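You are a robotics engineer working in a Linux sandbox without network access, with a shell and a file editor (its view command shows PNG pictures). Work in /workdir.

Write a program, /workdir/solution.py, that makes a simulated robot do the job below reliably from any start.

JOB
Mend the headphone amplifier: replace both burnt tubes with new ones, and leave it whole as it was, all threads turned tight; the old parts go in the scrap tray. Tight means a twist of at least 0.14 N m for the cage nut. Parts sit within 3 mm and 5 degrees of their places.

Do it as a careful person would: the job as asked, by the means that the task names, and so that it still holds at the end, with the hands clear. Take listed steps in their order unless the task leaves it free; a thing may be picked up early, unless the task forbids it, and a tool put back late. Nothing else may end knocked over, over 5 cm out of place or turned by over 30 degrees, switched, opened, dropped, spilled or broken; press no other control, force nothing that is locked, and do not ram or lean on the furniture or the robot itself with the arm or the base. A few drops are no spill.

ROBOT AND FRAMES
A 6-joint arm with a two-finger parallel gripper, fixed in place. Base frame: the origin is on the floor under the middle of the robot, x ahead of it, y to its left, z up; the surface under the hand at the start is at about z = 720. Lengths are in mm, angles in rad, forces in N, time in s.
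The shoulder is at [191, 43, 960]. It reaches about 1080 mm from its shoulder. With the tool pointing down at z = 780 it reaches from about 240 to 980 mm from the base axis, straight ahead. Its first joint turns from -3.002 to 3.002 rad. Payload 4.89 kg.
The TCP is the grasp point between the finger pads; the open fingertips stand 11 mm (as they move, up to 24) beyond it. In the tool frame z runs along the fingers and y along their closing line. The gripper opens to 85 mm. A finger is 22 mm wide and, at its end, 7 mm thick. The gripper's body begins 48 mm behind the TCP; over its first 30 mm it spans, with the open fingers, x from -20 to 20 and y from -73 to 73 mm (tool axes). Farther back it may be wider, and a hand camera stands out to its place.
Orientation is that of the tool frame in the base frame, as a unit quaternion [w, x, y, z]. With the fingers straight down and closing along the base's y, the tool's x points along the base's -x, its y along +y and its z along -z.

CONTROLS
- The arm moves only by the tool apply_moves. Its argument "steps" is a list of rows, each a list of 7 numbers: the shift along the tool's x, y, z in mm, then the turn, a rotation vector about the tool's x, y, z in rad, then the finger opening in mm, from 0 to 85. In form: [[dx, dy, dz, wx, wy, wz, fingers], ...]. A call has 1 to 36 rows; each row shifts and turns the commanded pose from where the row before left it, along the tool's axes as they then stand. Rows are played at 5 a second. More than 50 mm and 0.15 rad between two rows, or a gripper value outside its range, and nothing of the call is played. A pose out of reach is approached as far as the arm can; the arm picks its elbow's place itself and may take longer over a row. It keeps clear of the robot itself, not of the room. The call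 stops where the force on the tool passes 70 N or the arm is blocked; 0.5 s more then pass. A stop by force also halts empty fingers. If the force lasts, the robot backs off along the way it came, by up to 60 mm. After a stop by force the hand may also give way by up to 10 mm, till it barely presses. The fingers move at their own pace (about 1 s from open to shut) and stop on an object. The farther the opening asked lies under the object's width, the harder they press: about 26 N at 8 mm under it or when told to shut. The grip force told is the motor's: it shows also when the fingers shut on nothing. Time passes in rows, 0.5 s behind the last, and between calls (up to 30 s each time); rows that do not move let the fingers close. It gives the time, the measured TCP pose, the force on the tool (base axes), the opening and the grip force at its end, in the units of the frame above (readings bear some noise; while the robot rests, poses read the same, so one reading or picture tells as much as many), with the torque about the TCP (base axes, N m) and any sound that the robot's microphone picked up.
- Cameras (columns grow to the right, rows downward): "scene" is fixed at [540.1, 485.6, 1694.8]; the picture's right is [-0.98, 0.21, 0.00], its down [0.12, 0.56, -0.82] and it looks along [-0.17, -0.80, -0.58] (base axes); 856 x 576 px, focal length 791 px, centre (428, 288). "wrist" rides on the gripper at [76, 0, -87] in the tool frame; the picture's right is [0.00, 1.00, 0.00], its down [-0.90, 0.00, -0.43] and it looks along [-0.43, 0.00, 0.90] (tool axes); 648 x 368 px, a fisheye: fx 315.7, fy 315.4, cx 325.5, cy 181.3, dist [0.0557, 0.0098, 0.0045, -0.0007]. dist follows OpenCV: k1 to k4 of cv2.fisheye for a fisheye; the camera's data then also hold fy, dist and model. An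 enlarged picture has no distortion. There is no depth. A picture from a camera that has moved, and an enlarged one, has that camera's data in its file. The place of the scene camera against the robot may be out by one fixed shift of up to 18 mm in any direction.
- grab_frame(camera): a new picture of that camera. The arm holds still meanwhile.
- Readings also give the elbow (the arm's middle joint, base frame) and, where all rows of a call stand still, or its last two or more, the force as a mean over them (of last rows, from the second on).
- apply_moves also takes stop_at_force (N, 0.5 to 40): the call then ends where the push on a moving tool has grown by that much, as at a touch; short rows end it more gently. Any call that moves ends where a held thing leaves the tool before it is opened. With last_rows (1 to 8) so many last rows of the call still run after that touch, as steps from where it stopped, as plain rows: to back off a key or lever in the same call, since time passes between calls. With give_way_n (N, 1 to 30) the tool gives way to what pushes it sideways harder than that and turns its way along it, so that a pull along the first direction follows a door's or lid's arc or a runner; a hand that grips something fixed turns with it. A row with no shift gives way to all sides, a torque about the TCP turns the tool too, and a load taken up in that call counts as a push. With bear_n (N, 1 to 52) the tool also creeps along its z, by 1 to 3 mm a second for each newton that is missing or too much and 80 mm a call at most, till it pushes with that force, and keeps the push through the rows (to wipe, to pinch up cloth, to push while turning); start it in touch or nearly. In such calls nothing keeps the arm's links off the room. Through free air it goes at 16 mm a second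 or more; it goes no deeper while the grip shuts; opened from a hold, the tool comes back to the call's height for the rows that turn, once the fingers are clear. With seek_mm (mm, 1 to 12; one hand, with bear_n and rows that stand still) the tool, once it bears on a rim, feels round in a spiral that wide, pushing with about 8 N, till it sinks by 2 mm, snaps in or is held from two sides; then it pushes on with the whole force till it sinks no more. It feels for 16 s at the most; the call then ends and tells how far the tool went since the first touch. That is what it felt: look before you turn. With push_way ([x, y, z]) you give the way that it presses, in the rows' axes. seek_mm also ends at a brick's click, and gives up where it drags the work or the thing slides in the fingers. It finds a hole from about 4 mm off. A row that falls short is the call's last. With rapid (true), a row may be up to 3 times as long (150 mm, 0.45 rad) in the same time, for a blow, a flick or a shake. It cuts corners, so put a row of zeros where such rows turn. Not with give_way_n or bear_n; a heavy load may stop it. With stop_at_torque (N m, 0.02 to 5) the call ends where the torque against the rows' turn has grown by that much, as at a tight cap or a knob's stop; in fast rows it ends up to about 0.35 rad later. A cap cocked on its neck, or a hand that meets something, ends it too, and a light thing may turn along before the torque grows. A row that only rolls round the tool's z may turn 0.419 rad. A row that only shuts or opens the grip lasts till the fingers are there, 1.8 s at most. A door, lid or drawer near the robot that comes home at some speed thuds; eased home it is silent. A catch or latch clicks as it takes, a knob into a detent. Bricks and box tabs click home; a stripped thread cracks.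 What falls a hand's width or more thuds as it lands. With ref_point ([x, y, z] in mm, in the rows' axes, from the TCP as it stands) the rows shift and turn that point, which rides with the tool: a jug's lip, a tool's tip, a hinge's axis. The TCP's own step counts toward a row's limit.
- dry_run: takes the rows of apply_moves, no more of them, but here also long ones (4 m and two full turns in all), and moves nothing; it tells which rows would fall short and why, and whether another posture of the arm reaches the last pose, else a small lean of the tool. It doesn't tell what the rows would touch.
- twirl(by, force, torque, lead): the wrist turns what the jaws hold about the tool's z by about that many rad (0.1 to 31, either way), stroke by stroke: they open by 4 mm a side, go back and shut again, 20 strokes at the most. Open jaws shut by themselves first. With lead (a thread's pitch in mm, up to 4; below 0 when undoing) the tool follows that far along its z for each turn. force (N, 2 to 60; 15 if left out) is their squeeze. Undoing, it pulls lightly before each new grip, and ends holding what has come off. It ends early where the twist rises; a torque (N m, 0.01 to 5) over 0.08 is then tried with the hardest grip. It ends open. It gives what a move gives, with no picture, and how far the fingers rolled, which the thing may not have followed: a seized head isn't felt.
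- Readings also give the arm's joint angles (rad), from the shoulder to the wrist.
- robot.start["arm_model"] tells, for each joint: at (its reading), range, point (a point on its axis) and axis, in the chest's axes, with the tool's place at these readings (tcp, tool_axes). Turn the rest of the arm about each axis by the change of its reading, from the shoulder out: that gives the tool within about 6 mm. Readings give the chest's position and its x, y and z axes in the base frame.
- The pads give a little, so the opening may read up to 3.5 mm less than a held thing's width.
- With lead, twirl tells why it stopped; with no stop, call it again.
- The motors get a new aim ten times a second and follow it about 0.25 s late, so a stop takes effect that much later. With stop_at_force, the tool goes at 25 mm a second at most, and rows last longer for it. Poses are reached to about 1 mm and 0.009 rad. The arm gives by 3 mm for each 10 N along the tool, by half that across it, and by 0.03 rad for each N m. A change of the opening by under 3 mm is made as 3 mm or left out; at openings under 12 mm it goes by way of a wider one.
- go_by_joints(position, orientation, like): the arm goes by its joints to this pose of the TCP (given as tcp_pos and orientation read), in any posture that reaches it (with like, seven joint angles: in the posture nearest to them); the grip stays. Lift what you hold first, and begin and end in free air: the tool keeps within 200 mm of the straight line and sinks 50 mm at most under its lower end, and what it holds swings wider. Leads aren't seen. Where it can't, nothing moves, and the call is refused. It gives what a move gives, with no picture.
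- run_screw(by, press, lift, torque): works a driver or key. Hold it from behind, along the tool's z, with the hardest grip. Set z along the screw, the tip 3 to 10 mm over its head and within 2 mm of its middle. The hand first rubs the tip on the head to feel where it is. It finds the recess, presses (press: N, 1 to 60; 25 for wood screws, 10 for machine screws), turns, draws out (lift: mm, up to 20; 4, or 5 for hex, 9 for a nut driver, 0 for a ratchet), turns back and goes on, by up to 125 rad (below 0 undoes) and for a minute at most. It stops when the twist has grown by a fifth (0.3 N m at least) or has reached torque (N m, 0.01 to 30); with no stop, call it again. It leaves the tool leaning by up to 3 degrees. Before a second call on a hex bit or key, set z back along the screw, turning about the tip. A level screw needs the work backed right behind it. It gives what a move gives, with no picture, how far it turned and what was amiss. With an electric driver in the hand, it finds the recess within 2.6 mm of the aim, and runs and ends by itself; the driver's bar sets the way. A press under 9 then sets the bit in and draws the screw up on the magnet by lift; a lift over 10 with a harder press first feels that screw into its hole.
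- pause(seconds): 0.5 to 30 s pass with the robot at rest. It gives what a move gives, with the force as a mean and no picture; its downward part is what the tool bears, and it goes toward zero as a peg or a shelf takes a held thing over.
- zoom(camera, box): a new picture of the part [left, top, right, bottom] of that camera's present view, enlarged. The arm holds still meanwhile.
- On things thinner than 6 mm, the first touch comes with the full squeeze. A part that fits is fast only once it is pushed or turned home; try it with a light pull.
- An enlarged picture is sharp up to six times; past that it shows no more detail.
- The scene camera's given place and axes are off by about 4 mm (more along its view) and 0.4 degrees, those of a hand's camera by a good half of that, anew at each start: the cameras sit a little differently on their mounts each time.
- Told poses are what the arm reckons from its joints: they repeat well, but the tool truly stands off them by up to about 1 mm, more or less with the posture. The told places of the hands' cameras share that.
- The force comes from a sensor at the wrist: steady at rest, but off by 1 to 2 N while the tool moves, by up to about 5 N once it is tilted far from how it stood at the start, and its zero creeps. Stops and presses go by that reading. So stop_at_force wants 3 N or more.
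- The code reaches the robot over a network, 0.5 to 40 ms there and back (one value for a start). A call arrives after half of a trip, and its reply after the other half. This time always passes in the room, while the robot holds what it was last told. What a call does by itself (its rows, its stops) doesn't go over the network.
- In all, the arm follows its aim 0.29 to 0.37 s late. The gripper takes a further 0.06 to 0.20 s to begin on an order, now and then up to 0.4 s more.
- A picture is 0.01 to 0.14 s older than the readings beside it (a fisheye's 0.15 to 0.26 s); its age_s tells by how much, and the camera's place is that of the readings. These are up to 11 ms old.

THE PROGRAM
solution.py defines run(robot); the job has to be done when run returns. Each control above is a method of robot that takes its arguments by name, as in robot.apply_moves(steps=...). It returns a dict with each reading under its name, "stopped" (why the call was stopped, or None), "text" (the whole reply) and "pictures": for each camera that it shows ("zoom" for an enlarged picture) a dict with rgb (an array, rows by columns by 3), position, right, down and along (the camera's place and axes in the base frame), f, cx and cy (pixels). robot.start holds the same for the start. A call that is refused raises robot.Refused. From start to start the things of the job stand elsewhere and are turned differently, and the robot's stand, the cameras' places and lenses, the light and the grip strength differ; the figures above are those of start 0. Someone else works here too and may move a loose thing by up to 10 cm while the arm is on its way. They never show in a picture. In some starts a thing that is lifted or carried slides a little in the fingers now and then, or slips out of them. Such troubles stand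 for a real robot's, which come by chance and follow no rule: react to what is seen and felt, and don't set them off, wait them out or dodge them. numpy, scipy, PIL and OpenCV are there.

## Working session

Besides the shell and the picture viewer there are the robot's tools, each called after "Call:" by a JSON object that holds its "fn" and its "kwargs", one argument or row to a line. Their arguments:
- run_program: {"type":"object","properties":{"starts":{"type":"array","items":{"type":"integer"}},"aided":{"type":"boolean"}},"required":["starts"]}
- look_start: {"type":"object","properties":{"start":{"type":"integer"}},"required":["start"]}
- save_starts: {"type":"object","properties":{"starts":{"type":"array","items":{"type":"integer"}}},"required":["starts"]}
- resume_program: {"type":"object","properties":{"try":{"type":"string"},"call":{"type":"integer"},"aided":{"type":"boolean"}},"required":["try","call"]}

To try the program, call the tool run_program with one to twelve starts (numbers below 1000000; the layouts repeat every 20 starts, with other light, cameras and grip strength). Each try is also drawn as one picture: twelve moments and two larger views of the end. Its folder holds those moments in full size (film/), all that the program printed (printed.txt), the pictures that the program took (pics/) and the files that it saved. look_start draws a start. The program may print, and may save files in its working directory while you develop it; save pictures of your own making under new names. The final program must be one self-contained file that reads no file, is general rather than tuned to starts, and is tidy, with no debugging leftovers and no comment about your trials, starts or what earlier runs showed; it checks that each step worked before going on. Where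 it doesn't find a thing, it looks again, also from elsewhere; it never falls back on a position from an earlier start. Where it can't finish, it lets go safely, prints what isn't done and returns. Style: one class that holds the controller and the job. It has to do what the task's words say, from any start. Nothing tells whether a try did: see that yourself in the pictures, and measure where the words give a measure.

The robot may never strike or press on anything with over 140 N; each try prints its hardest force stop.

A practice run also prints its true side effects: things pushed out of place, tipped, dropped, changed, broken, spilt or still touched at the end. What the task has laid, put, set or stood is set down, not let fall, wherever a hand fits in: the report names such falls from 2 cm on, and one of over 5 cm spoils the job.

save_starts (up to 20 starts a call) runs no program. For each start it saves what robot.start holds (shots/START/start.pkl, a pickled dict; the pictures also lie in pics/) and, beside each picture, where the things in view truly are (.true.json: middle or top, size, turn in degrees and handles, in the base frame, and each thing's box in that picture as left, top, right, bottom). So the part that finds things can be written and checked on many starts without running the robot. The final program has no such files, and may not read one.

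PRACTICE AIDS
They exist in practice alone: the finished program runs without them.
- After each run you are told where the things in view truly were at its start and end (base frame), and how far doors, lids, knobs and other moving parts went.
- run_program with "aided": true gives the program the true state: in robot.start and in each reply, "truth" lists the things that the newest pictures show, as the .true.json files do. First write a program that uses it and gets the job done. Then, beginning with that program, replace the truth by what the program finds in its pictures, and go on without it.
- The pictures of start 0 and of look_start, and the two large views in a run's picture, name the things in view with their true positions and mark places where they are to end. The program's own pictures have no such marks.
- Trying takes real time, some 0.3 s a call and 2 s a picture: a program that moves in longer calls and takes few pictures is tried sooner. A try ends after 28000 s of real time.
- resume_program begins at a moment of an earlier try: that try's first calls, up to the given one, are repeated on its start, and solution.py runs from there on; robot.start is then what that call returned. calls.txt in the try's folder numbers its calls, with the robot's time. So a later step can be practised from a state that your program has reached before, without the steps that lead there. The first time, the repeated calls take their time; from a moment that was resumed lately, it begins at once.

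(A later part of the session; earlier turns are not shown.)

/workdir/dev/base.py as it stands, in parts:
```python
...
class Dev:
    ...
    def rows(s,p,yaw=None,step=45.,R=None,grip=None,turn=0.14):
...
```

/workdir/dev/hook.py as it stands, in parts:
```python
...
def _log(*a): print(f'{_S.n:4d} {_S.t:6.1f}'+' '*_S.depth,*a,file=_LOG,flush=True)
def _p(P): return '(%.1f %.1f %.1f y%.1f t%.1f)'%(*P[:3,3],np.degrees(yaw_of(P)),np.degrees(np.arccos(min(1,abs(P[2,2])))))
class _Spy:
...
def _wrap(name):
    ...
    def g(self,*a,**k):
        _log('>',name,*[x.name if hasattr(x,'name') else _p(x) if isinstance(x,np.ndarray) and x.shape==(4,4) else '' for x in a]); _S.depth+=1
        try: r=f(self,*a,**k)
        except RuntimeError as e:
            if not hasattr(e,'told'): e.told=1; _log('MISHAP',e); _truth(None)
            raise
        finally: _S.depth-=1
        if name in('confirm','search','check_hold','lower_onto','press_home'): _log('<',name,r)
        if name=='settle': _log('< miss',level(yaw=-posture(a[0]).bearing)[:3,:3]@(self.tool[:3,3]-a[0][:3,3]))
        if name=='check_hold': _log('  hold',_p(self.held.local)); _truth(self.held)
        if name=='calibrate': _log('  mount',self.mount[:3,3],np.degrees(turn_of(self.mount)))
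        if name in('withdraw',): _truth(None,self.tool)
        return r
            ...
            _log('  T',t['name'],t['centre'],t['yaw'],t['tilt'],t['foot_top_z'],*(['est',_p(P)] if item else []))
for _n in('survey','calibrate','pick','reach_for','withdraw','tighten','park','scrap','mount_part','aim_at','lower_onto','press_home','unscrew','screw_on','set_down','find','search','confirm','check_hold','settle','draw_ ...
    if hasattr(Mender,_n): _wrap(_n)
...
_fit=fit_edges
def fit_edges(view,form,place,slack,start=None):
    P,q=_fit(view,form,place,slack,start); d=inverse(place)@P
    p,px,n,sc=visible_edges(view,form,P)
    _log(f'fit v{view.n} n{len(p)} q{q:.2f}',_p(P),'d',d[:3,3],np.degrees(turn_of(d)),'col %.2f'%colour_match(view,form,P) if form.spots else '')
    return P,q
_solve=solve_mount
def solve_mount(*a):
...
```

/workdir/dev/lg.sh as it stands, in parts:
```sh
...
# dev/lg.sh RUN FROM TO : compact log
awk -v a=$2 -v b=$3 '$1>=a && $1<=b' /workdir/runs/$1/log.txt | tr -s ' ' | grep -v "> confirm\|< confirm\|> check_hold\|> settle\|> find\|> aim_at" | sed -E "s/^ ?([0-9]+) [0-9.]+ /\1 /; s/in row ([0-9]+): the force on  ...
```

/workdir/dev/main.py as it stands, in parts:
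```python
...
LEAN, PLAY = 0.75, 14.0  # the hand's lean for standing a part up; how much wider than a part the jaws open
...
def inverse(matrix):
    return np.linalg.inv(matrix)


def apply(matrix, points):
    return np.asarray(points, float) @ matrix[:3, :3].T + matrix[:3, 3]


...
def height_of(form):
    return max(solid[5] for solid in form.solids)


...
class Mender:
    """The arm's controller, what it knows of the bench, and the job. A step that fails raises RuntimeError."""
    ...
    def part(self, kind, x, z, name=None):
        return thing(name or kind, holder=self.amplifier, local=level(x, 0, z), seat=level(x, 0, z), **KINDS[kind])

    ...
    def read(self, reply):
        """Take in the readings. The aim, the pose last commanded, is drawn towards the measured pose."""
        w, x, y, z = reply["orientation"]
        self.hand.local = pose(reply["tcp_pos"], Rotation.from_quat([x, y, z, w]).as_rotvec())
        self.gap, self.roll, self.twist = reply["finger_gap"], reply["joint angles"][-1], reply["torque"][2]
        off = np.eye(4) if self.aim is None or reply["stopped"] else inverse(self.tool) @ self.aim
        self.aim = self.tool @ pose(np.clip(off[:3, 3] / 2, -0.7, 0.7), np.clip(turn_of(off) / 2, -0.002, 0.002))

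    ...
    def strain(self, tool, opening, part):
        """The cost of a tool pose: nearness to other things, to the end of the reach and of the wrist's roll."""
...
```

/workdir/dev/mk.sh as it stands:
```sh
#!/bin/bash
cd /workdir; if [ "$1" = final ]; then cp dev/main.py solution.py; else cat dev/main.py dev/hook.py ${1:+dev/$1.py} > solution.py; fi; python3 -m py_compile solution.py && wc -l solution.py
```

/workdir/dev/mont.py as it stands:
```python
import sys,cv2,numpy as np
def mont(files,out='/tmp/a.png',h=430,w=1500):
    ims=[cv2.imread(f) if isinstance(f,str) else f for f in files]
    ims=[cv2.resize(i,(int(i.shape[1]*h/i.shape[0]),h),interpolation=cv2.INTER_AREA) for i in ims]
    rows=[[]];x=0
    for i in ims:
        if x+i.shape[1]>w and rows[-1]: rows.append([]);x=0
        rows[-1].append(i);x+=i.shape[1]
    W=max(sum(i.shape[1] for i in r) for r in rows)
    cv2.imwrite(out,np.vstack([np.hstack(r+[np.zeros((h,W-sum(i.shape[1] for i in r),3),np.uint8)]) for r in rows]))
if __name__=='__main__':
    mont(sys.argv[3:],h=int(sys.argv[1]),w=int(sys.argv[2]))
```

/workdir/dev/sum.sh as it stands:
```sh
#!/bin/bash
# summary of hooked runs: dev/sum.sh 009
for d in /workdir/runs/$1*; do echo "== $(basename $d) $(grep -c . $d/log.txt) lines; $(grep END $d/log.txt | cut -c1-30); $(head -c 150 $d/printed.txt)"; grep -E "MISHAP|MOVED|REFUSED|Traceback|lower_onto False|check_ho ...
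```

View /tmp/a.png

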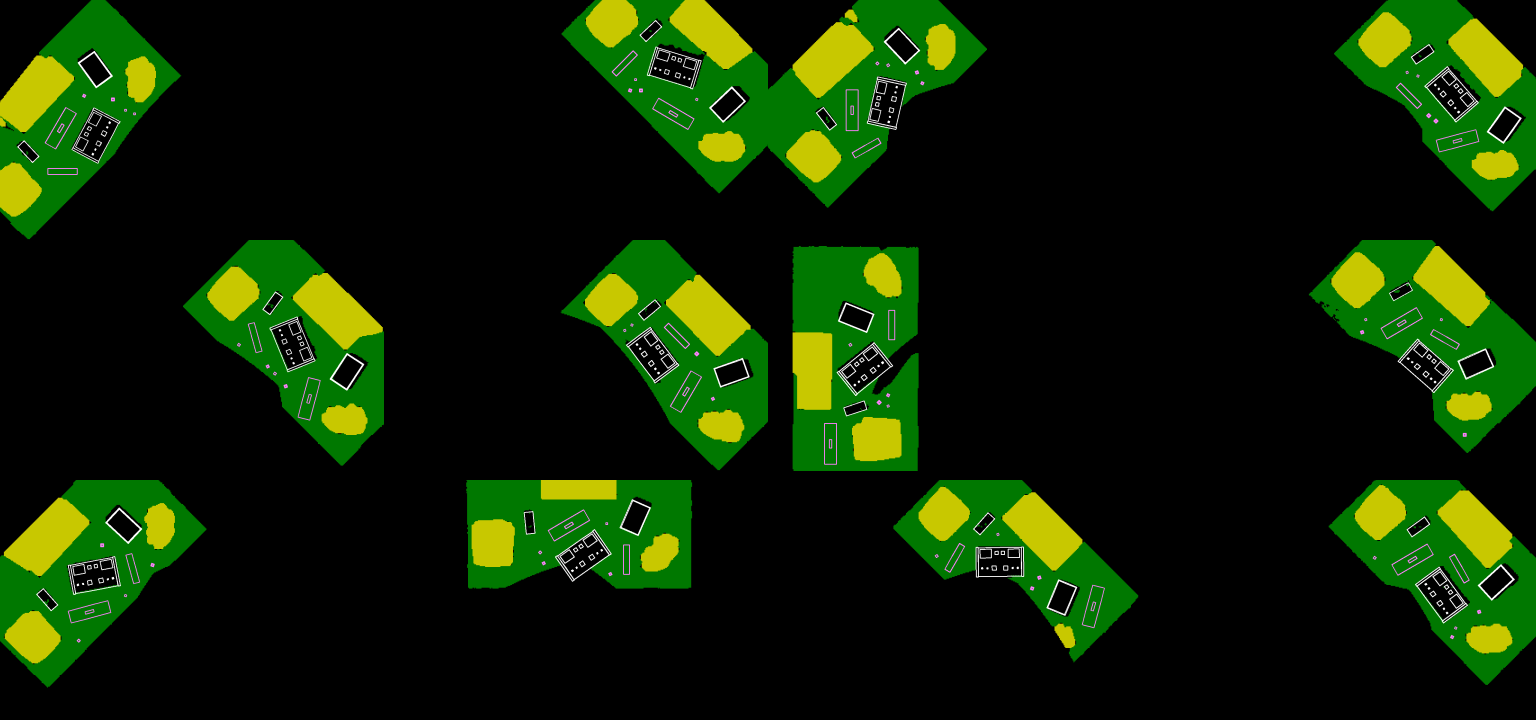

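```bash
cd /workdir && python3 - <<'E'
s=open('dev/hook.py').read()
s=s.replace("'recover','stand_up','locate','inspect')","'recover','rescue','locate','inspect')")
s=s.replace("def fit_edges(view,form,place,slack,start=None):\n    P,q=_fit(view,form,place,slack,start); d=inverse(place)@P\n","def fit_edges(views,form,place,slack,start=None):\n    P,q=_fit(views,form,place,slack,start); d=inverse(place)@P; view=views[-1]\n")
s=s.replace("        if name=='calibrate':","""        if name=='locate':
            _log('LOCATED',a[0].name,apply(r,(0,0,height_of(a[0].form)/2)),_p(r),'amp',apply(inverse(self.amplifier.local),apply(r,(0,0,height_of(a[0].form)/2))),*[(t['centre'],t['yaw'],t['tilt']) for t in _S.truth if t['name']=='tube '+a[0].name])
        if name=='tighten': _log('TIGHT',self.twist)
        if name=='calibrate':""")
s=s.replace("_solve=solve_mount","""_bh=Mender.best_hold
def _bh2(self,part):
    g,w=_bh(self,part); T=part.local@g; _log('HOLD',_p(g),w,'tool',_p(T),'strain %.0f'%self.strain(T,w+PLAY,part)); return g,w
Mender.best_hold=_bh2
_solve=solve_mount""")
open('dev/hook.py','w').write(s)
open('dev/drops.py','w').write('''
_D=SimpleNamespace(at=None,done=set(),rng=None,spin=0,P={('cage',1):.5,('retainer',1):1,('retainer',0):1,('cage',0):1})
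_tu=Mender.take_up
def _tu2(self,part,place,lift):
    if _D.rng is None: _D.rng=np.random.default_rng(int(_time.time()*1000)%100000+int(abs(place[0,3])*10))
    on=int(part.holder is self.amplifier); key=(part.name,on); late=self.new[1].holder is self.amplifier
    if key in _D.P and key not in _D.done and (on or late) and not part.lost:
        _D.done.add(key)
        if _D.rng.random()<_D.P[key]: _D.at=_S.t+(_D.rng.uniform(1.9,3.0) if key==('retainer',1) else _D.rng.uniform(1.5,2.5)); _D.spin=key!=('cage',1); _D.gap=self.gap
    return _tu(self,part,place,lift)
Mender.take_up=_tu2
_ga=_Spy.__getattr__
def _am(s,**k):
    f=_ga(s,'apply_moves'); rows=k['steps']
    if _D.at is not None and (_D.at-_S.t)/.2<len(rows)-1:
        n=max(0,int((_D.at-_S.t)/.2)); rows=[list(r) for r in rows[:n+3]]; _D.at=None
        w=_D.rng.uniform(-1,1,6)*[5,5,0,.04,.04,.05]*_D.spin*('stop_at_force' not in k)
        for r in rows[n:]: r[6]=_D.gap+20; r[:6]=np.r_[np.add(r[:3],w[:3]),np.clip(np.add(r[3:6],w[3:]),-.08,.08)].tolist()
        _log('DROPPING'); f(**{**k,'steps':rows}); r=dict(f(steps=[[0,0,-25,0,0,0,_D.gap+20],[0]*7])); r['stopped']='dropped'; r['finger_gap']=0.; return r
    return f(**k)
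_Spy.apply_moves=_am
''')
E
sed -i 's/MISHAP|MOVED/MISHAP|LOCATED|HOLD |MOVED/; s/cut -c1-110/cut -c1-${3:-110}/' dev/sum.sh; dev/mk.sh drops
```

```text
1422 solution.py
```

Call:
{"fn": "run_program", "kwargs": {
  "starts": [0,1,2,3,4,5,6,7,8,9,12,14],
  "aided": true
}}

```text
start 0: the program ran to its end; ended at 1104 s after 575 calls; force stops 0; side effects: none; picture: runs/011_start0/film.png
truly, at the start (base frame, mm): headphone amplifier middle [279.0, -534.0, 802.0], turned -152.0 degrees; tube retainer middle [263.0, -504.0, 848.0], turned -152.0 degrees; tube cage middle [263.0, -504.0, 833.0], turned -152.0 degrees; new tube middle [167.0, -887.0, 770.0], turned -133.0 degrees; new tube middle [214.0, -932.0, 770.0], turned -133.0 degrees; cage nut middle [350.0, -457.0, 885.0], turned -152.0 degrees; cage nut middle [175.0, -550.0, 885.0], turned -152.0 degrees; burnt tube middle [291.0, -489.0, 807.0], turned -152.0 degrees; burnt tube middle [234.0, -519.0, 807.0], turned -152.0 degrees; scrap tray top [647.0, -540.0, 724.0], turned -126.0 degrees
truly, at the end (base frame, mm): headphone amplifier middle [279.0, -534.0, 802.0], turned -152.0 degrees; tube retainer middle [262.0, -504.0, 848.0], turned -152.0 degrees; tube cage middle [263.0, -505.0, 833.0], turned -152.0 degrees; new tube middle [291.0, -489.0, 807.0], turned 163.0 degrees; new tube middle [235.0, -519.0, 807.0], turned 103.0 degrees; cage nut middle [350.0, -457.0, 885.0], turned 127.0 degrees; cage nut middle [175.0, -550.0, 885.0], turned -116.0 degrees; burnt tube middle [620.0, -517.0, 764.0], turned -126.0 degrees; burnt tube middle [675.0, -561.0, 764.0], turned -66.0 degrees; scrap tray top [647.0, -540.0, 724.0], turned -126.0 degrees

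start 1: the program ran to its end; ended at 997 s after 543 calls; force stops 0; side effects: none; picture: runs/011_start1/film.png
truly, at the start (base frame, mm): headphone amplifier middle [393.0, 425.0, 802.0], turned -37.0 degrees; tube retainer middle [373.0, 398.0, 848.0], turned -37.0 degrees; tube cage middle [373.0, 398.0, 833.0], turned -37.0 degrees; new tube middle [622.0, 384.0, 770.0], turned -41.0 degrees; new tube middle [665.0, 434.0, 770.0], turned -41.0 degrees; cage nut middle [294.0, 458.0, 885.0], turned -37.0 degrees; cage nut middle [452.0, 338.0, 885.0], turned -37.0 degrees; burnt tube middle [347.0, 418.0, 807.0], turned -37.0 degrees; burnt tube middle [398.0, 379.0, 807.0], turned -37.0 degrees; scrap tray top [294.0, 865.0, 724.0], turned -20.0 degrees
truly, at the end (base frame, mm): headphone amplifier middle [393.0, 425.0, 802.0], turned -37.0 degrees; tube retainer middle [372.0, 398.0, 848.0], turned -37.0 degrees; tube cage middle [373.0, 397.0, 833.0], turned -37.0 degrees; new tube middle [347.0, 417.0, 807.0], turned 8.0 degrees; new tube middle [398.0, 379.0, 807.0], turned 52.0 degrees; cage nut middle [294.0, 458.0, 885.0], turned -34.0 degrees; cage nut middle [452.0, 338.0, 885.0], turned -96.0 degrees; burnt tube middle [282.0, 830.0, 764.0], turned -50.0 degrees; burnt tube middle [306.0, 894.0, 764.0], turned 70.0 degrees; scrap tray top [294.0, 865.0, 724.0], turned -20.0 degrees; tube stand middle [644.0, 409.0, 730.0], turned -41.0 degrees; folded tour t-shirt middle [687.0, 205.0, 772.0], turned -45.0 degrees; folded tour t-shirt middle [683.0, 203.0, 751.0], turned -44.0 degrees; folded tour t-shirt middle [688.0, 199.0, 730.0], turned -46.0 degrees

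start 2: the program ran to its end; ended at 1046 s after 569 calls; force stops 0; side effects: none; picture: runs/011_start2/film.png
truly, at the start (base frame, mm): headphone amplifier middle [655.0, 544.0, 802.0], turned -73.0 degrees; tube retainer middle [622.0, 535.0, 848.0], turned -73.0 degrees; tube cage middle [622.0, 535.0, 833.0], turned -73.0 degrees; new tube middle [836.0, 389.0, 770.0], turned -44.0 degrees; new tube middle [882.0, 436.0, 770.0], turned -44.0 degrees; cage nut middle [594.0, 629.0, 885.0], turned -73.0 degrees; cage nut middle [651.0, 440.0, 885.0], turned -73.0 degrees; burnt tube middle [613.0, 565.0, 807.0], turned -73.0 degrees; burnt tube middle [631.0, 504.0, 807.0], turned -73.0 degrees; scrap tray top [455.0, 840.0, 724.0], turned -44.0 degrees
truly, at the end (base frame, mm): headphone amplifier middle [655.0, 544.0, 802.0], turned -73.0 degrees; tube retainer middle [622.0, 534.0, 848.0], turned -73.0 degrees; tube cage middle [623.0, 535.0, 833.0], turned -73.0 degrees; new tube middle [613.0, 565.0, 807.0], turned -29.0 degrees; new tube middle [632.0, 504.0, 807.0], turned 152.0 degrees; cage nut middle [594.0, 629.0, 885.0], turned 14.0 degrees; cage nut middle [651.0, 440.0, 885.0], turned -145.0 degrees; burnt tube middle [432.0, 814.0, 764.0], turned -44.0 degrees; burnt tube middle [493.0, 852.0, 764.0], turned 16.0 degrees; scrap tray top [455.0, 840.0, 724.0], turned -44.0 degrees; tube stand middle [859.0, 412.0, 730.0], turned -44.0 degrees; amplifier leaflet middle [850.0, 724.0, 853.0], turned -49.0 degrees; folded tour t-shirt middle [899.0, 205.0, 772.0], turned -45.0 degrees

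start 3: the program ran to its end; ended at 802 s after 445 calls; force stops 0; side effects: none; picture: runs/011_start3/film.png
truly, at the start (base frame, mm): headphone amplifier middle [315.0, -528.0, 802.0], turned -129.0 degrees; tube retainer middle [289.0, -507.0, 848.0], turned -129.0 degrees; tube cage middle [289.0, -507.0, 833.0], turned -129.0 degrees; new tube middle [102.0, -548.0, 770.0], turned 162.0 degrees; new tube middle [81.0, -611.0, 770.0], turned 162.0 degrees; cage nut middle [351.0, -430.0, 885.0], turned -129.0 degrees; cage nut middle [227.0, -584.0, 885.0], turned -129.0 degrees; burnt tube middle [309.0, -482.0, 807.0], turned -129.0 degrees; burnt tube middle [269.0, -532.0, 807.0], turned -129.0 degrees; scrap tray top [597.0, -574.0, 724.0], turned -159.0 degrees
truly, at the end (base frame, mm): headphone amplifier middle [315.0, -528.0, 802.0], turned -129.0 degrees; tube retainer middle [289.0, -506.0, 848.0], turned -129.0 degrees; tube cage middle [-98.0, -644.0, 771.0], turned -179.0 degrees; new tube middle [309.0, -482.0, 807.0], turned 156.0 degrees; new tube middle [269.0, -532.0, 807.0], turned -174.0 degrees; retainer cap middle [333.0, -452.0, 860.0], turned 142.0 degrees; retainer cap middle [245.0, -561.0, 860.0], turned 126.0 degrees; cage nut middle [440.0, -631.0, 727.0], turned 53.0 degrees; cage nut middle [400.0, -320.0, 727.0], turned -98.0 degrees; burnt tube middle [583.0, -543.0, 764.0], turned -99.0 degrees; burnt tube middle [608.0, -607.0, 764.0], turned -99.0 degrees; scrap tray top [597.0, -574.0, 724.0], turned -159.0 degrees; folded tour t-shirt middle [-93.0, -471.0, 772.0], turned -179.0 degrees; folded tour t-shirt middle [-90.0, -476.0, 751.0], turned -179.0 degrees; tube stand middle [92.0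, -579.0, 730.0], turned 162.0 degrees; folded tour t-shirt middle [-95.0, -477.0, 730.0], turned 179.0 degrees
Stopped: the cage was not found after it fell. Not done: refit the cage, tighten a cage nut, tighten a cage nut.

start 4: the program ran to its end; ended at 988 s after 526 calls; force stops 0; side effects: none; picture: runs/011_start4/film.png
truly, at the start (base frame, mm): headphone amplifier middle [334.0, 454.0, 802.0], turned -49.0 degrees; tube retainer middle [309.0, 431.0, 848.0], turned -49.0 degrees; tube cage middle [309.0, 431.0, 833.0], turned -49.0 degrees; new tube middle [732.0, 290.0, 770.0], turned -29.0 degrees; new tube middle [764.0, 348.0, 770.0], turned -29.0 degrees; cage nut middle [243.0, 506.0, 885.0], turned -49.0 degrees; cage nut middle [374.0, 357.0, 885.0], turned -49.0 degrees; burnt tube middle [287.0, 455.0, 807.0], turned -49.0 degrees; burnt tube middle [330.0, 407.0, 807.0], turned -49.0 degrees; scrap tray top [346.0, 737.0, 724.0], turned -25.0 degrees; tour t-shirt middle [111.0, 695.0, 757.0], its own corners (two of the hem, then the upper outer ends) [[164.0, 628.0, 722.0], [87.0, 680.0, 722.0], [172.0, 778.0, 721.0], [100.0, 601.0, 721.0]], the middle of its top edge [98.0, 805.0, 727.0], 17% lying open
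truly, at the end (base frame, mm): headphone amplifier middle [334.0, 454.0, 802.0], turned -49.0 degrees; tube cage middle [309.0, 431.0, 833.0], turned -49.0 degrees; new tube middle [329.0, 407.0, 807.0], turned 14.0 degrees; cage nut middle [243.0, 506.0, 885.0], turned -59.0 degrees; cage nut middle [373.0, 357.0, 885.0], turned 134.0 degrees; burnt tube middle [333.0, 706.0, 764.0], turned -25.0 degrees; burnt tube middle [362.0, 770.0, 764.0], turned -79.0 degrees; scrap tray top [346.0, 737.0, 724.0], turned -25.0 degrees

start 5: the program ran to its end; ended at 479 s after 237 calls; force stops 0; side effects: none; picture: runs/011_start5/film.png
truly, at the start (base frame, mm): headphone amplifier middle [500.0, -544.0, 802.0], turned -101.0 degrees; tube retainer middle [467.0, -537.0, 848.0], turned -101.0 degrees; tube cage middle [467.0, -537.0, 833.0], turned -101.0 degrees; new tube middle [340.0, -781.0, 770.0], turned -131.0 degrees; new tube middle [390.0, -825.0, 770.0], turned -131.0 degrees; retainer cap middle [479.0, -469.0, 860.0], turned -101.0 degrees; cage nut middle [485.0, -440.0, 885.0], turned -101.0 degrees; cage nut middle [449.0, -635.0, 885.0], turned -101.0 degrees; burnt tube middle [472.0, -506.0, 807.0], turned -101.0 degrees; burnt tube middle [461.0, -569.0, 807.0], turned -101.0 degrees; scrap tray top [778.0, -381.0, 724.0], turned -137.0 degrees
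truly, at the end (base frame, mm): headphone amplifier middle [500.0, -544.0, 802.0], turned -101.0 degrees; tube retainer middle [500.0, -543.0, 775.0], turned -101.0 degrees; tube cage middle [291.0, -569.0, 786.0], turned -105.0 degrees; new tube middle [340.0, -781.0, 770.0], turned -131.0 degrees; new tube middle [390.0, -825.0, 770.0], turned -131.0 degrees; retainer cap middle [492.0, -330.0, 727.0], turned -120.0 degrees; retainer cap middle [121.0, -640.0, 727.0], turned -135.0 degrees; cage nut middle [670.0, -501.0, 727.0], turned -113.0 degrees; cage nut middle [360.0, -391.0, 727.0], turned -82.0 degrees; burnt tube middle [472.0, -506.0, 807.0], turned -101.0 degrees; burnt tube middle [461.0, -569.0, 807.0], turned -101.0 degrees; scrap tray top [778.0, -381.0, 724.0], turned -137.0 degrees; amplifier leaflet middle [701.0, -772.0, 853.0], turned -137.0 degrees; tube stand middle [365.0, -803.0, 730.0], turned -131.0 degrees; scrap tray middle [778.0, -381.0, 734.0], turned -137.0 degrees
Stopped: the fingers met something over the retainer. Not done: take off the retainer, scrap a burnt tube, scrap a burnt tube, fit a new tube, fit a new tube, refit the retainer, refit a cap, refit a cap, refit the cage, tighten a cage nut, tighten a cage nut.

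start 6: the program ran to its end; ended at 1071 s after 569 calls; force stops 0; side effects: none; picture: runs/011_start6/film.png
truly, at the start (base frame, mm): headphone amplifier middle [613.0, 39.0, 802.0], turned -125.0 degrees; tube retainer middle [585.0, 59.0, 848.0], turned -125.0 degrees; tube cage middle [585.0, 59.0, 833.0], turned -125.0 degrees; new tube middle [761.0, -257.0, 770.0], turned -96.0 degrees; new tube middle [826.0, -264.0, 770.0], turned -96.0 degrees; cage nut middle [641.0, 140.0, 885.0], turned -125.0 degrees; cage nut middle [528.0, -23.0, 885.0], turned -125.0 degrees; burnt tube middle [603.0, 85.0, 807.0], turned -125.0 degrees; burnt tube middle [566.0, 32.0, 807.0], turned -125.0 degrees; scrap tray top [825.0, 329.0, 724.0], turned -66.0 degrees
truly, at the end (base frame, mm): headphone amplifier middle [613.0, 40.0, 802.0], turned -125.0 degrees; tube retainer middle [585.0, 59.0, 848.0], turned -125.0 degrees; tube cage middle [585.0, 59.0, 833.0], turned -125.0 degrees; new tube middle [603.0, 85.0, 807.0], turned -49.0 degrees; new tube middle [567.0, 33.0, 807.0], turned -50.0 degrees; cage nut middle [641.0, 140.0, 885.0], turned 65.0 degrees; cage nut middle [528.0, -22.0, 885.0], turned 178.0 degrees; burnt tube middle [858.0, 344.0, 764.0], turned -97.0 degrees; burnt tube middle [793.0, 315.0, 764.0], turned -126.0 degrees; scrap tray top [825.0, 329.0, 724.0], turned -66.0 degrees

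start 7: the program ran to its end; ended at 983 s after 531 calls; force stops 0; side effects: none; picture: runs/011_start7/film.png
truly, at the start (base frame, mm): headphone amplifier middle [578.0, 222.0, 802.0], turned -91.0 degrees; tube retainer middle [544.0, 223.0, 848.0], turned -91.0 degrees; tube cage middle [544.0, 223.0, 833.0], turned -91.0 degrees; new tube middle [765.0, 115.0, 770.0], turned -48.0 degrees; new tube middle [814.0, 159.0, 770.0], turned -48.0 degrees; cage nut middle [545.0, 322.0, 885.0], turned -91.0 degrees; cage nut middle [542.0, 124.0, 885.0], turned -91.0 degrees; burnt tube middle [544.0, 255.0, 807.0], turned -91.0 degrees; burnt tube middle [543.0, 191.0, 807.0], turned -91.0 degrees; scrap tray top [376.0, 572.0, 724.0], turned -67.0 degrees; scrap tray middle [376.0, 572.0, 734.0], turned -67.0 degrees; tour t-shirt middle [147.0, 518.0, 757.0], its own corners (two of the hem, then the upper outer ends) [[200.0, 452.0, 722.0], [122.0, 504.0, 722.0], [207.0, 601.0, 721.0], [135.0, 424.0, 721.0]], the middle of its top edge [133.0, 628.0, 727.0], 17% lying open
truly, at the end (base frame, mm): headphone amplifier middle [578.0, 222.0, 802.0], turned -91.0 degrees; tube cage middle [544.0, 222.0, 833.0], turned -91.0 degrees; new tube middle [543.0, 190.0, 807.0], turned -15.0 degrees; new tube middle [544.0, 254.0, 807.0], turned -15.0 degrees; cage nut middle [545.0, 321.0, 885.0], turned 171.0 degrees; cage nut middle [542.0, 123.0, 885.0], turned 62.0 degrees; burnt tube middle [410.0, 585.0, 764.0], turned -67.0 degrees; burnt tube middle [346.0, 557.0, 764.0], turned -15.0 degrees; scrap tray top [376.0, 572.0, 724.0], turned -67.0 degrees; tube stand middle [790.0, 137.0, 730.0], turned -48.0 degrees; amplifier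 leaflet middle [736.0, 444.0, 853.0], turned -44.0 degrees; folded tour t-shirt middle [829.0, -78.0, 772.0], turned -45.0 degrees

start 8: the program ran to its end; ended at 436 s after 225 calls; force stops 0; side effects: none; picture: runs/011_start8/film.png
truly, at the start (base frame, mm): headphone amplifier middle [646.0, -102.0, 802.0], turned -87.0 degrees; tube retainer middle [612.0, -103.0, 848.0], turned -87.0 degrees; tube cage middle [612.0, -103.0, 833.0], turned -87.0 degrees; new tube middle [791.0, -301.0, 770.0], turned -86.0 degrees; new tube middle [857.0, -297.0, 770.0], turned -86.0 degrees; cage nut middle [607.0, -4.0, 885.0], turned -87.0 degrees; cage nut middle [617.0, -202.0, 885.0], turned -87.0 degrees; burnt tube middle [611.0, -71.0, 807.0], turned -87.0 degrees; burnt tube middle [614.0, -135.0, 807.0], turned -87.0 degrees; scrap tray top [887.0, 286.0, 724.0], turned -111.0 degrees
truly, at the end (base frame, mm): headphone amplifier middle [646.0, -102.0, 802.0], turned -87.0 degrees; tube retainer middle [658.0, -100.0, 783.0], turned -87.0 degrees; tube cage middle [710.0, 152.0, 786.0], turned -15.0 degrees; new tube middle [791.0, -301.0, 770.0], turned -86.0 degrees; new tube middle [857.0, -297.0, 770.0], turned -86.0 degrees; retainer cap middle [542.0, -380.0, 727.0], turned -105.0 degrees; retainer cap middle [542.0, -440.0, 727.0], turned -165.0 degrees; cage nut middle [562.0, -322.0, 727.0], turned -128.0 degrees; cage nut middle [660.0, -321.0, 727.0], turned -172.0 degrees; burnt tube middle [611.0, -71.0, 807.0], turned -87.0 degrees; burnt tube middle [614.0, -135.0, 807.0], turned -87.0 degrees; scrap tray top [887.0, 286.0, 724.0], turned -111.0 degrees
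Stopped: the retainer was not found after it fell. Not done: take off the retainer, scrap a burnt tube, scrap a burnt tube, fit a new tube, fit a new tube, refit the retainer, refit a cap, refit a cap, refit the cage, tighten a cage nut, tighten a cage nut.

start 9: the program ran to its end; ended at 1028 s after 558 calls; force stops 0; side effects: none; picture: runs/011_start9/film.png
truly, at the start (base frame, mm): headphone amplifier middle [655.0, 285.0, 802.0], turned -27.0 degrees; tube cage middle [640.0, 255.0, 833.0], turned -27.0 degrees; new tube middle [697.0, 38.0, 770.0], turned -92.0 degrees; new tube middle [763.0, 35.0, 770.0], turned -92.0 degrees; cage nut middle [552.0, 300.0, 885.0], turned -27.0 degrees; cage nut middle [728.0, 210.0, 885.0], turned -27.0 degrees; burnt tube middle [612.0, 269.0, 807.0], turned -27.0 degrees; burnt tube middle [669.0, 240.0, 807.0], turned -27.0 degrees; scrap tray top [788.0, 604.0, 724.0], turned -112.0 degrees
truly, at the end (base frame, mm): headphone amplifier middle [655.0, 285.0, 802.0], turned -27.0 degrees; tube cage middle [640.0, 256.0, 833.0], turned -27.0 degrees; new tube middle [668.0, 241.0, 807.0], turned -72.0 degrees; new tube middle [611.0, 270.0, 807.0], turned -87.0 degrees; cage nut middle [552.0, 300.0, 885.0], turned 71.0 degrees; cage nut middle [728.0, 210.0, 885.0], turned 153.0 degrees; burnt tube middle [756.0, 615.0, 764.0], turned -53.0 degrees; burnt tube middle [817.0, 573.0, 764.0], turned -23.0 degrees; scrap tray top [788.0, 604.0, 724.0], turned -112.0 degrees; amplifier leaflet middle [933.0, 234.0, 853.0], turned -93.0 degrees; tube stand middle [730.0, 37.0, 730.0], turned -92.0 degrees

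start 12: the program ran to its end; ended at 821 s after 431 calls; force stops 0; side effects: none; picture: runs/011_start12/film.png
truly, at the start (base frame, mm): headphone amplifier middle [455.0, 381.0, 802.0], turned -47.0 degrees; tube cage middle [430.0, 358.0, 833.0], turned -47.0 degrees; new tube middle [645.0, 422.0, 770.0], turned -40.0 degrees; new tube middle [688.0, 472.0, 770.0], turned -40.0 degrees; cage nut middle [362.0, 430.0, 885.0], turned -47.0 degrees; cage nut middle [498.0, 286.0, 885.0], turned -47.0 degrees; scrap tray top [292.0, 856.0, 724.0], turned -31.0 degrees
truly, at the end (base frame, mm): headphone amplifier middle [455.0, 381.0, 802.0], turned -47.0 degrees; tube retainer middle [430.0, 358.0, 848.0], turned -47.0 degrees; tube cage middle [287.0, 705.0, 763.0], turned 26.0 degrees; new tube middle [408.0, 381.0, 807.0], turned -2.0 degrees; new tube middle [452.0, 335.0, 807.0], turned -32.0 degrees; retainer cap middle [382.0, 409.0, 860.0], turned -76.0 degrees; retainer cap middle [478.0, 307.0, 860.0], turned 19.0 degrees; cage nut middle [192.0, 702.0, 728.0], turned -22.0 degrees; cage nut middle [141.0, 670.0, 727.0], turned 23.0 degrees; burnt tube middle [274.0, 827.0, 764.0], turned -1.0 degrees; burnt tube middle [324.0, 877.0, 764.0], turned 89.0 degrees; scrap tray top [291.0, 860.0, 724.0], turned -31.0 degrees
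Stopped: the cage was not found after it fell. Not done: refit the cage, tighten a cage nut, tighten a cage nut.

start 14: the program ran to its end; ended at 1006 s after 540 calls; force stops 0; side effects: none; picture: runs/011_start14/film.png
truly, at the start (base frame, mm): headphone amplifier middle [509.0, 474.0, 802.0], turned -74.0 degrees; tube retainer middle [477.0, 464.0, 848.0], turned -74.0 degrees; tube cage middle [477.0, 464.0, 833.0], turned -74.0 degrees; new tube middle [691.0, 310.0, 770.0], turned -47.0 degrees; new tube middle [740.0, 355.0, 770.0], turned -47.0 degrees; cage nut middle [449.0, 559.0, 885.0], turned -74.0 degrees; cage nut middle [504.0, 369.0, 885.0], turned -74.0 degrees; burnt tube middle [468.0, 495.0, 807.0], turned -74.0 degrees; burnt tube middle [486.0, 433.0, 807.0], turned -74.0 degrees; scrap tray top [299.0, 734.0, 724.0], turned -73.0 degrees
truly, at the end (base frame, mm): headphone amplifier middle [509.0, 473.0, 802.0], turned -74.0 degrees; tube retainer middle [477.0, 464.0, 848.0], turned 106.0 degrees; tube cage middle [477.0, 464.0, 833.0], turned -74.0 degrees; new tube middle [485.0, 433.0, 807.0], turned -104.0 degrees; new tube middle [468.0, 495.0, 807.0], turned -119.0 degrees; cage nut middle [449.0, 559.0, 885.0], turned -24.0 degrees; cage nut middle [504.0, 369.0, 885.0], turned 126.0 degrees; burnt tube middle [264.0, 722.0, 764.0], turned -43.0 degrees; burnt tube middle [330.0, 743.0, 764.0], turned -13.0 degrees; scrap tray top [299.0, 734.0, 724.0], turned -73.0 degrees; tube stand middle [716.0, 332.0, 730.0], turned -47.0 degrees; amplifier leaflet middle [691.0, 654.0, 853.0], turned -45.0 degrees; folded tour t-shirt middle [758.0, 134.0, 772.0], turned -45.0 degrees
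```

```bash
cd /workdir; for d in runs/011*; do echo "== $(basename $d)"; grep -E "MISHAP|LOCATED|HOLD |MOVED|REFUSED|Traceback|lower_onto False|check_hold False|press_home False|confirm False|DROPPING" $d/log.txt | grep -v "slipped" | tr -s ' ' | sed -E 's/^ ?([0-9]+) [0-9.]+ /\1 /; s/LOCATED (\w+) \[[^]]*\] \([-0-9. ]+ y/L \1 y/; s/\.0//g; s/([0-9])\.[0-9]+/\1/g; s/the //g' | cut -c1-105 | head -22; done
```

```text
== 011_start0
133 DROPPING
145 L cage y-152 t1) amp [ -0 1 112] ([264, -505, 833], -152, 2)
145 HOLD (0 0 142 y-90 t0) 48 tool (264 -504 909 y117 t1) strain 11
164 L cage y-150 t0) amp [ 55 227 65] ([320, -731, 786], -150, 0)
223 DROPPING
235 L retainer y-150 t0) amp [ -2 1 145] ([265, -503, 866], -150, 0)
235 HOLD (-70 0 25 y-0 t0) 34 tool (326 -469 886 y-150 t0) strain 13
254 L retainer y-90 t0) amp [2639 106 3] ([80, -720, 724], -91, 0)
347 DROPPING
359 L retainer y-90 t0) amp [263 104 4] ([78, -719, 724], -91, 0)
430 DROPPING
442 L cage y-153 t1) amp [ 36 250 664] ([348, -743, 786], -153, 0)
== 011_start1
175 DROPPING
187 L retainer y-37 t0) amp [ -0 -0 127] ([372, 398, 848], -37, 0)
187 HOLD (70 0 25 y180 t0) 34 tool (429 354 868 y142 t0) strain 6
206 L retainer y-45 t0) amp [-11 2087 4] ([490, 570, 724], -45, 0)
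299 DROPPING
311 L retainer y-45 t0) amp [-12 2105 4 ] ([490, 572, 724], -45, 0)
378 DROPPING
390 L cage y26 t0) amp [-307 39 65] ([153, 617, 786], 27, 0)
417 MISHAP cage nut is not where it should be
421 < confirm False
== 011_start12
181 DROPPING
193 L retainer y-47 t0) amp [ 0 0 128] ([431, 358, 848], -47, 0)
193 HOLD (-70 0 25 y-0 t0) 34 tool (382 407 869 y-47 t0) strain 12
212 L retainer y0 t0) amp [-53 240 43] ([570, 561, 724], 0, 0)
307 DROPPING
319 L retainer y-2 t0) amp [-51 238 3] ([570, 559, 724], -2, 0)
386 DROPPING
387 MOVED scrap tray [292, 856, 734] [291, 860, 734] -31
398 MISHAP cage was not found after it fell
408 MISHAP cage was not found after it fell
418 MISHAP cage was not found after it fell
428 MISHAP cage was not found after it fell
== 011_start14
181 DROPPING
193 L retainer y-80 t0) amp [-12 -90 4. ] ([386, 451, 724], -80, 0)
193 HOLD (70 0 25 y180 t0) 34 tool (397 381 745 y99 t0) strain 1407
212 L retainer y179 t0) amp [220 -6 3] ([531, 251, 724], 180, 0)
305 DROPPING
317 L retainer y171 t0) amp [214. -3 3] ([533, 258, 724], 172, 0)
376 MISHAP cage is not where it should be
386 L cage y-42 t1) amp [ -60 -145 65] ([321, 482, 786], -43, 0)
394 DROPPING
406 L cage y-42 t1) amp [ -61 -142 66] ([323, 484, 786], -43, 0)
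== 011_start2
129 DROPPING
141 L cage y-72 t6) amp [ 1 67 119 ] ([628, 534, 841], -73, 7)
141 HOLD (0 0 136 y-0 t0) 14 tool (621 535 909 y-72 t6) strain 39
160 L cage y-59 t0) amp [ -71 -210 65] ([400, 542, 786], -60, 0)
215 DROPPING
227 L retainer y-73 t1) amp [ 0 -0 127] ([622, 534, 848], -73, 0)
227 HOLD (-70 0 25 y-0 t0) 34 tool (602 601 868 y-73 t1) strain 15
246 L retainer y-135 t0) amp [268 -21 4] ([680, 271, 724], -136, 0)
341 DROPPING
353 L retainer y-133 t0) amp [269 -22 3] ([679, 270, 724], -134, 0)
418 DROPPING
430 L cage y-63 t1) amp [ -81 -201 65] ([406, 555, 786], -63, 0)
== 011_start3
181 DROPPING
193 L retainer y-128 t0) amp [ -0 0 127] ([290, -507, 848], -129, 0)
193 HOLD (-70 0 25 y-0 t0) 34 tool (333 -452 868 y-128 t0) strain 21
212 L retainer y-135 t0) amp [-291 126 4] ([570, -359, 724], -135, 0)
305 DROPPING
317 L retainer y-133 t0) amp [-289 130 4] ([572, -363, 724], -134, 0)
340 MISHAP cap is not where it should be
344 < confirm False
386 < confirm False
388 < confirm False
390 < confirm False
390 < confirm False
392 < confirm False
400 DROPPING
412 MISHAP cage was not found after it fell
422 MISHAP cage was not found after it fell
432 MISHAP cage was not found after it fell
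442 MISHAP cage was not found after it fell
== 011_start4
177 DROPPING
189 L retainer y-48 t0) amp [ -0 0 128] ([309, 432, 848], -49, 0)
189 HOLD (70 0 25 y180 t0) 34 tool (355 380 869 y131 t0) strain 15
208 L retainer y134 t0) amp [328 73 4] ([580, 232, 724], 135, 0)
301 DROPPING
313 L retainer y145 t0) amp [328 93 4] ([595, 245, 724], 146, 0)
380 DROPPING
392 L cage y-57 t1) amp [168 236 667] ([597, 461, 786], -57, 0)
== 011_start5
180 DROPPING
192 L retainer y-101 t20) amp [-11 33 55] ([500, -543, 775], -101, 19)
192 HOLD (0 0 25 y-0 t0) 34 tool (505 -544 794 y-101 t20) strain 8465
195 MISHAP fingers met something over retainer
205 L retainer y-101 t20) amp [-0 33 557] ([500, -543, 775], -101, 19)
205 HOLD (0 0 25 y180 t0) 34 tool (505 -544 794 y78 t20) strain 8428
208 MISHAP fingers met something over retainer
218 L retainer y-101 t20) amp [-0 33 55 ] ([500, -543, 775], -101, 19)
218 HOLD (0 0 25 y-0 t0) 34 tool (505 -544 794 y-101 t20) strain 8408
221 MISHAP fingers met something over retainer
231 L retainer y-101 t20) amp [-0 33 55] ([500, -543, 775], -101, 19)
231 HOLD (0 0 25 y180 t0) 34 tool (505 -544 795 y78 t20) strain 8382
234 MISHAP fingers met something over retainer
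== 011_start6
129 DROPPING
141 L cage y-124 t3) amp [ -0 3 114] ([588, 57, 834], -125, 3)
141 HOLD (0 0 136 y-0 t0) 14 tool (585 60 904 y-124 t3) strain 20
160 L cage y-120 t1) amp [-20 221 66 ] ([779, -51, 786], -120, 0)
164 MISHAP cage is not where it should be
174 L cage y-119 t1) amp [ 22 257 66] ([784, -108, 786], -119, 0)
229 DROPPING
241 L retainer y-125 t32) amp [ -0 3 143] ([588, 57, 863], -126, 33)
241 HOLD (70 0 25 y180 t0) 34 tool (556 -4 880 y54 t32) strain 182
260 L retainer y165 t0) amp [246 151 4] ([568, -230, 724], 165, 0)
348 DROPPING
360 L retainer y157 t0) amp [247 1557 4] ([570, -233, 724], 158, 0)
421 DROPPING
433 L cage y-120 t0) amp [-18 225 66 ] ([781, -55, 786], -121, 0)
== 011_start7
177 DROPPING
189 L retainer y-90 t0) amp [ 0 -0 127] ([543, 222, 848], -91, 0)
189 HOLD (-70 0 25 y-0 t0) 34 tool (545 291 868 y-90 t0) strain 10
208 L retainer y15 t0) amp [-196 -136 3] ([409, 420, 724], 15, 0)
291 < lower_onto False
308 DROPPING
320 L retainer y33 t0) amp [-180 -130 3] ([414, 404, 724], 34, 0)
387 DROPPING
399 L cage y14 t1) amp [-517 -220 65] ([328, 742, 786], 14, 0)
== 011_start8
180 DROPPING
192 MISHAP retainer was not found after it fell
202 MISHAP retainer was not found after it fell
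212 MISHAP retainer was not found after it fell
222 MISHAP retainer was not found after it fell
== 011_start9
201 DROPPING
213 L retainer y-26 t0) amp [ -0 0 128] ([639, 255, 848], -26, 0)
213 HOLD (0 0 25 y-0 t0) 34 tool (638 255 869 y-26 t0) strain 22
232 L retainer y-89 t0) amp [ 347 -246 49] ([840, -122, 724], -90, 0)
331 DROPPING
343 L retainer y-88 t0) amp [ 345 -243 4] ([839, -119, 724], -89, 0)
405 DROPPING
417 L cage y13 t1) amp [-222 196 66] ([529, 530, 786], 13, 0)
```

```bash
cd /workdir
python3 - <<'E'
import sys; sys.path.insert(0,'dev')
from mont import mont
import glob
fs=[]
for r,a in (('3',412),('12',398),('5',192),('8',192)):
    fs+=[f'runs/011_start{r}/v{n:04d}.jpg' for n in range(a-6,a+1,2)]
mont(fs,h=380,w=1560)
E
for s in 3 12 8; do grep -E "fit v|T tube (cage|ret)" runs/011_start$s/log.txt | tail -5 | tr -s ' ' | cut -c1-140; done
```

```text
 432 765.5 T tube cage [-98.0, -644.0, 771.0] -179.0 74 [720.0, 822.0]
 442 789.3 fit v442 n240 q0.14 (-200.2 -801.4 853.5 y-160.3 t47.7) d [-0.82 -0.55 0.33] [-0.81 -0.27 -0.28] col 0.24
 442 789.3 fit v442 n33 q0.08 (-276.7 -798.6 735.9 y-147.8 t55.5) d [ 0.65 1.45 -0.11] [ 0.38 -0.13 0.55] col 0.30
 442 789.3 T tube retainer [289.0, -506.0, 848.0] -129.0 0 [844.0, 852.0]
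 442 789.3 T tube cage [-98.0, -644.0, 771.0] -179.0 74 [720.0, 822.0]
 418 777.8 T tube cage [287.0, 705.0, 763.0] 26.0 90 [720.0, 805.0]
 428 804.8 fit v428 n365 q0.16 (347.2 707.8 904.7 y28.4 t72.0) d [ 0.82 -0.06 -0.36] [ 0.04 -0.09 -0.03] col 0.26
 428 804.8 fit v428 n391 q0.12 (354.6 436.9 752.3 y20.4 t55.1) d [1.16 0.38 0.16] [-0.98 -0.14 0.01] col 0.40
 428 804.8 T tube retainer [430.0, 358.0, 848.0] -47.0 0 [844.0, 852.0]
 428 804.8 T tube cage [287.0, 705.0, 763.0] 26.0 90 [720.0, 805.0]
 212 403.3 T tube cage [710.0, 152.0, 786.0] -15.0 0 [720.0, 852.0]
 222 425.0 fit v222 n290 q0.43 (656.3 -98.4 782.9 y-87.3 t53.3) d [-1.03 0.84 0.16] [-1.7 0. -0.7] col 0.46
 222 425.0 fit v222 n290 q0.43 (656.3 -98.3 782.9 y-87.3 t53.3) d [-1.11 0.27 -0.3 ] [-1.44 0.22 -1.07] col 0.46
 222 425.0 T tube retainer [658.0, -100.0, 783.0] -87.0 113 [766.0, 800.0]
 222 425.0 T tube cage [710.0, 152.0, 786.0] -15.0 0 [720.0, 852.0]
```

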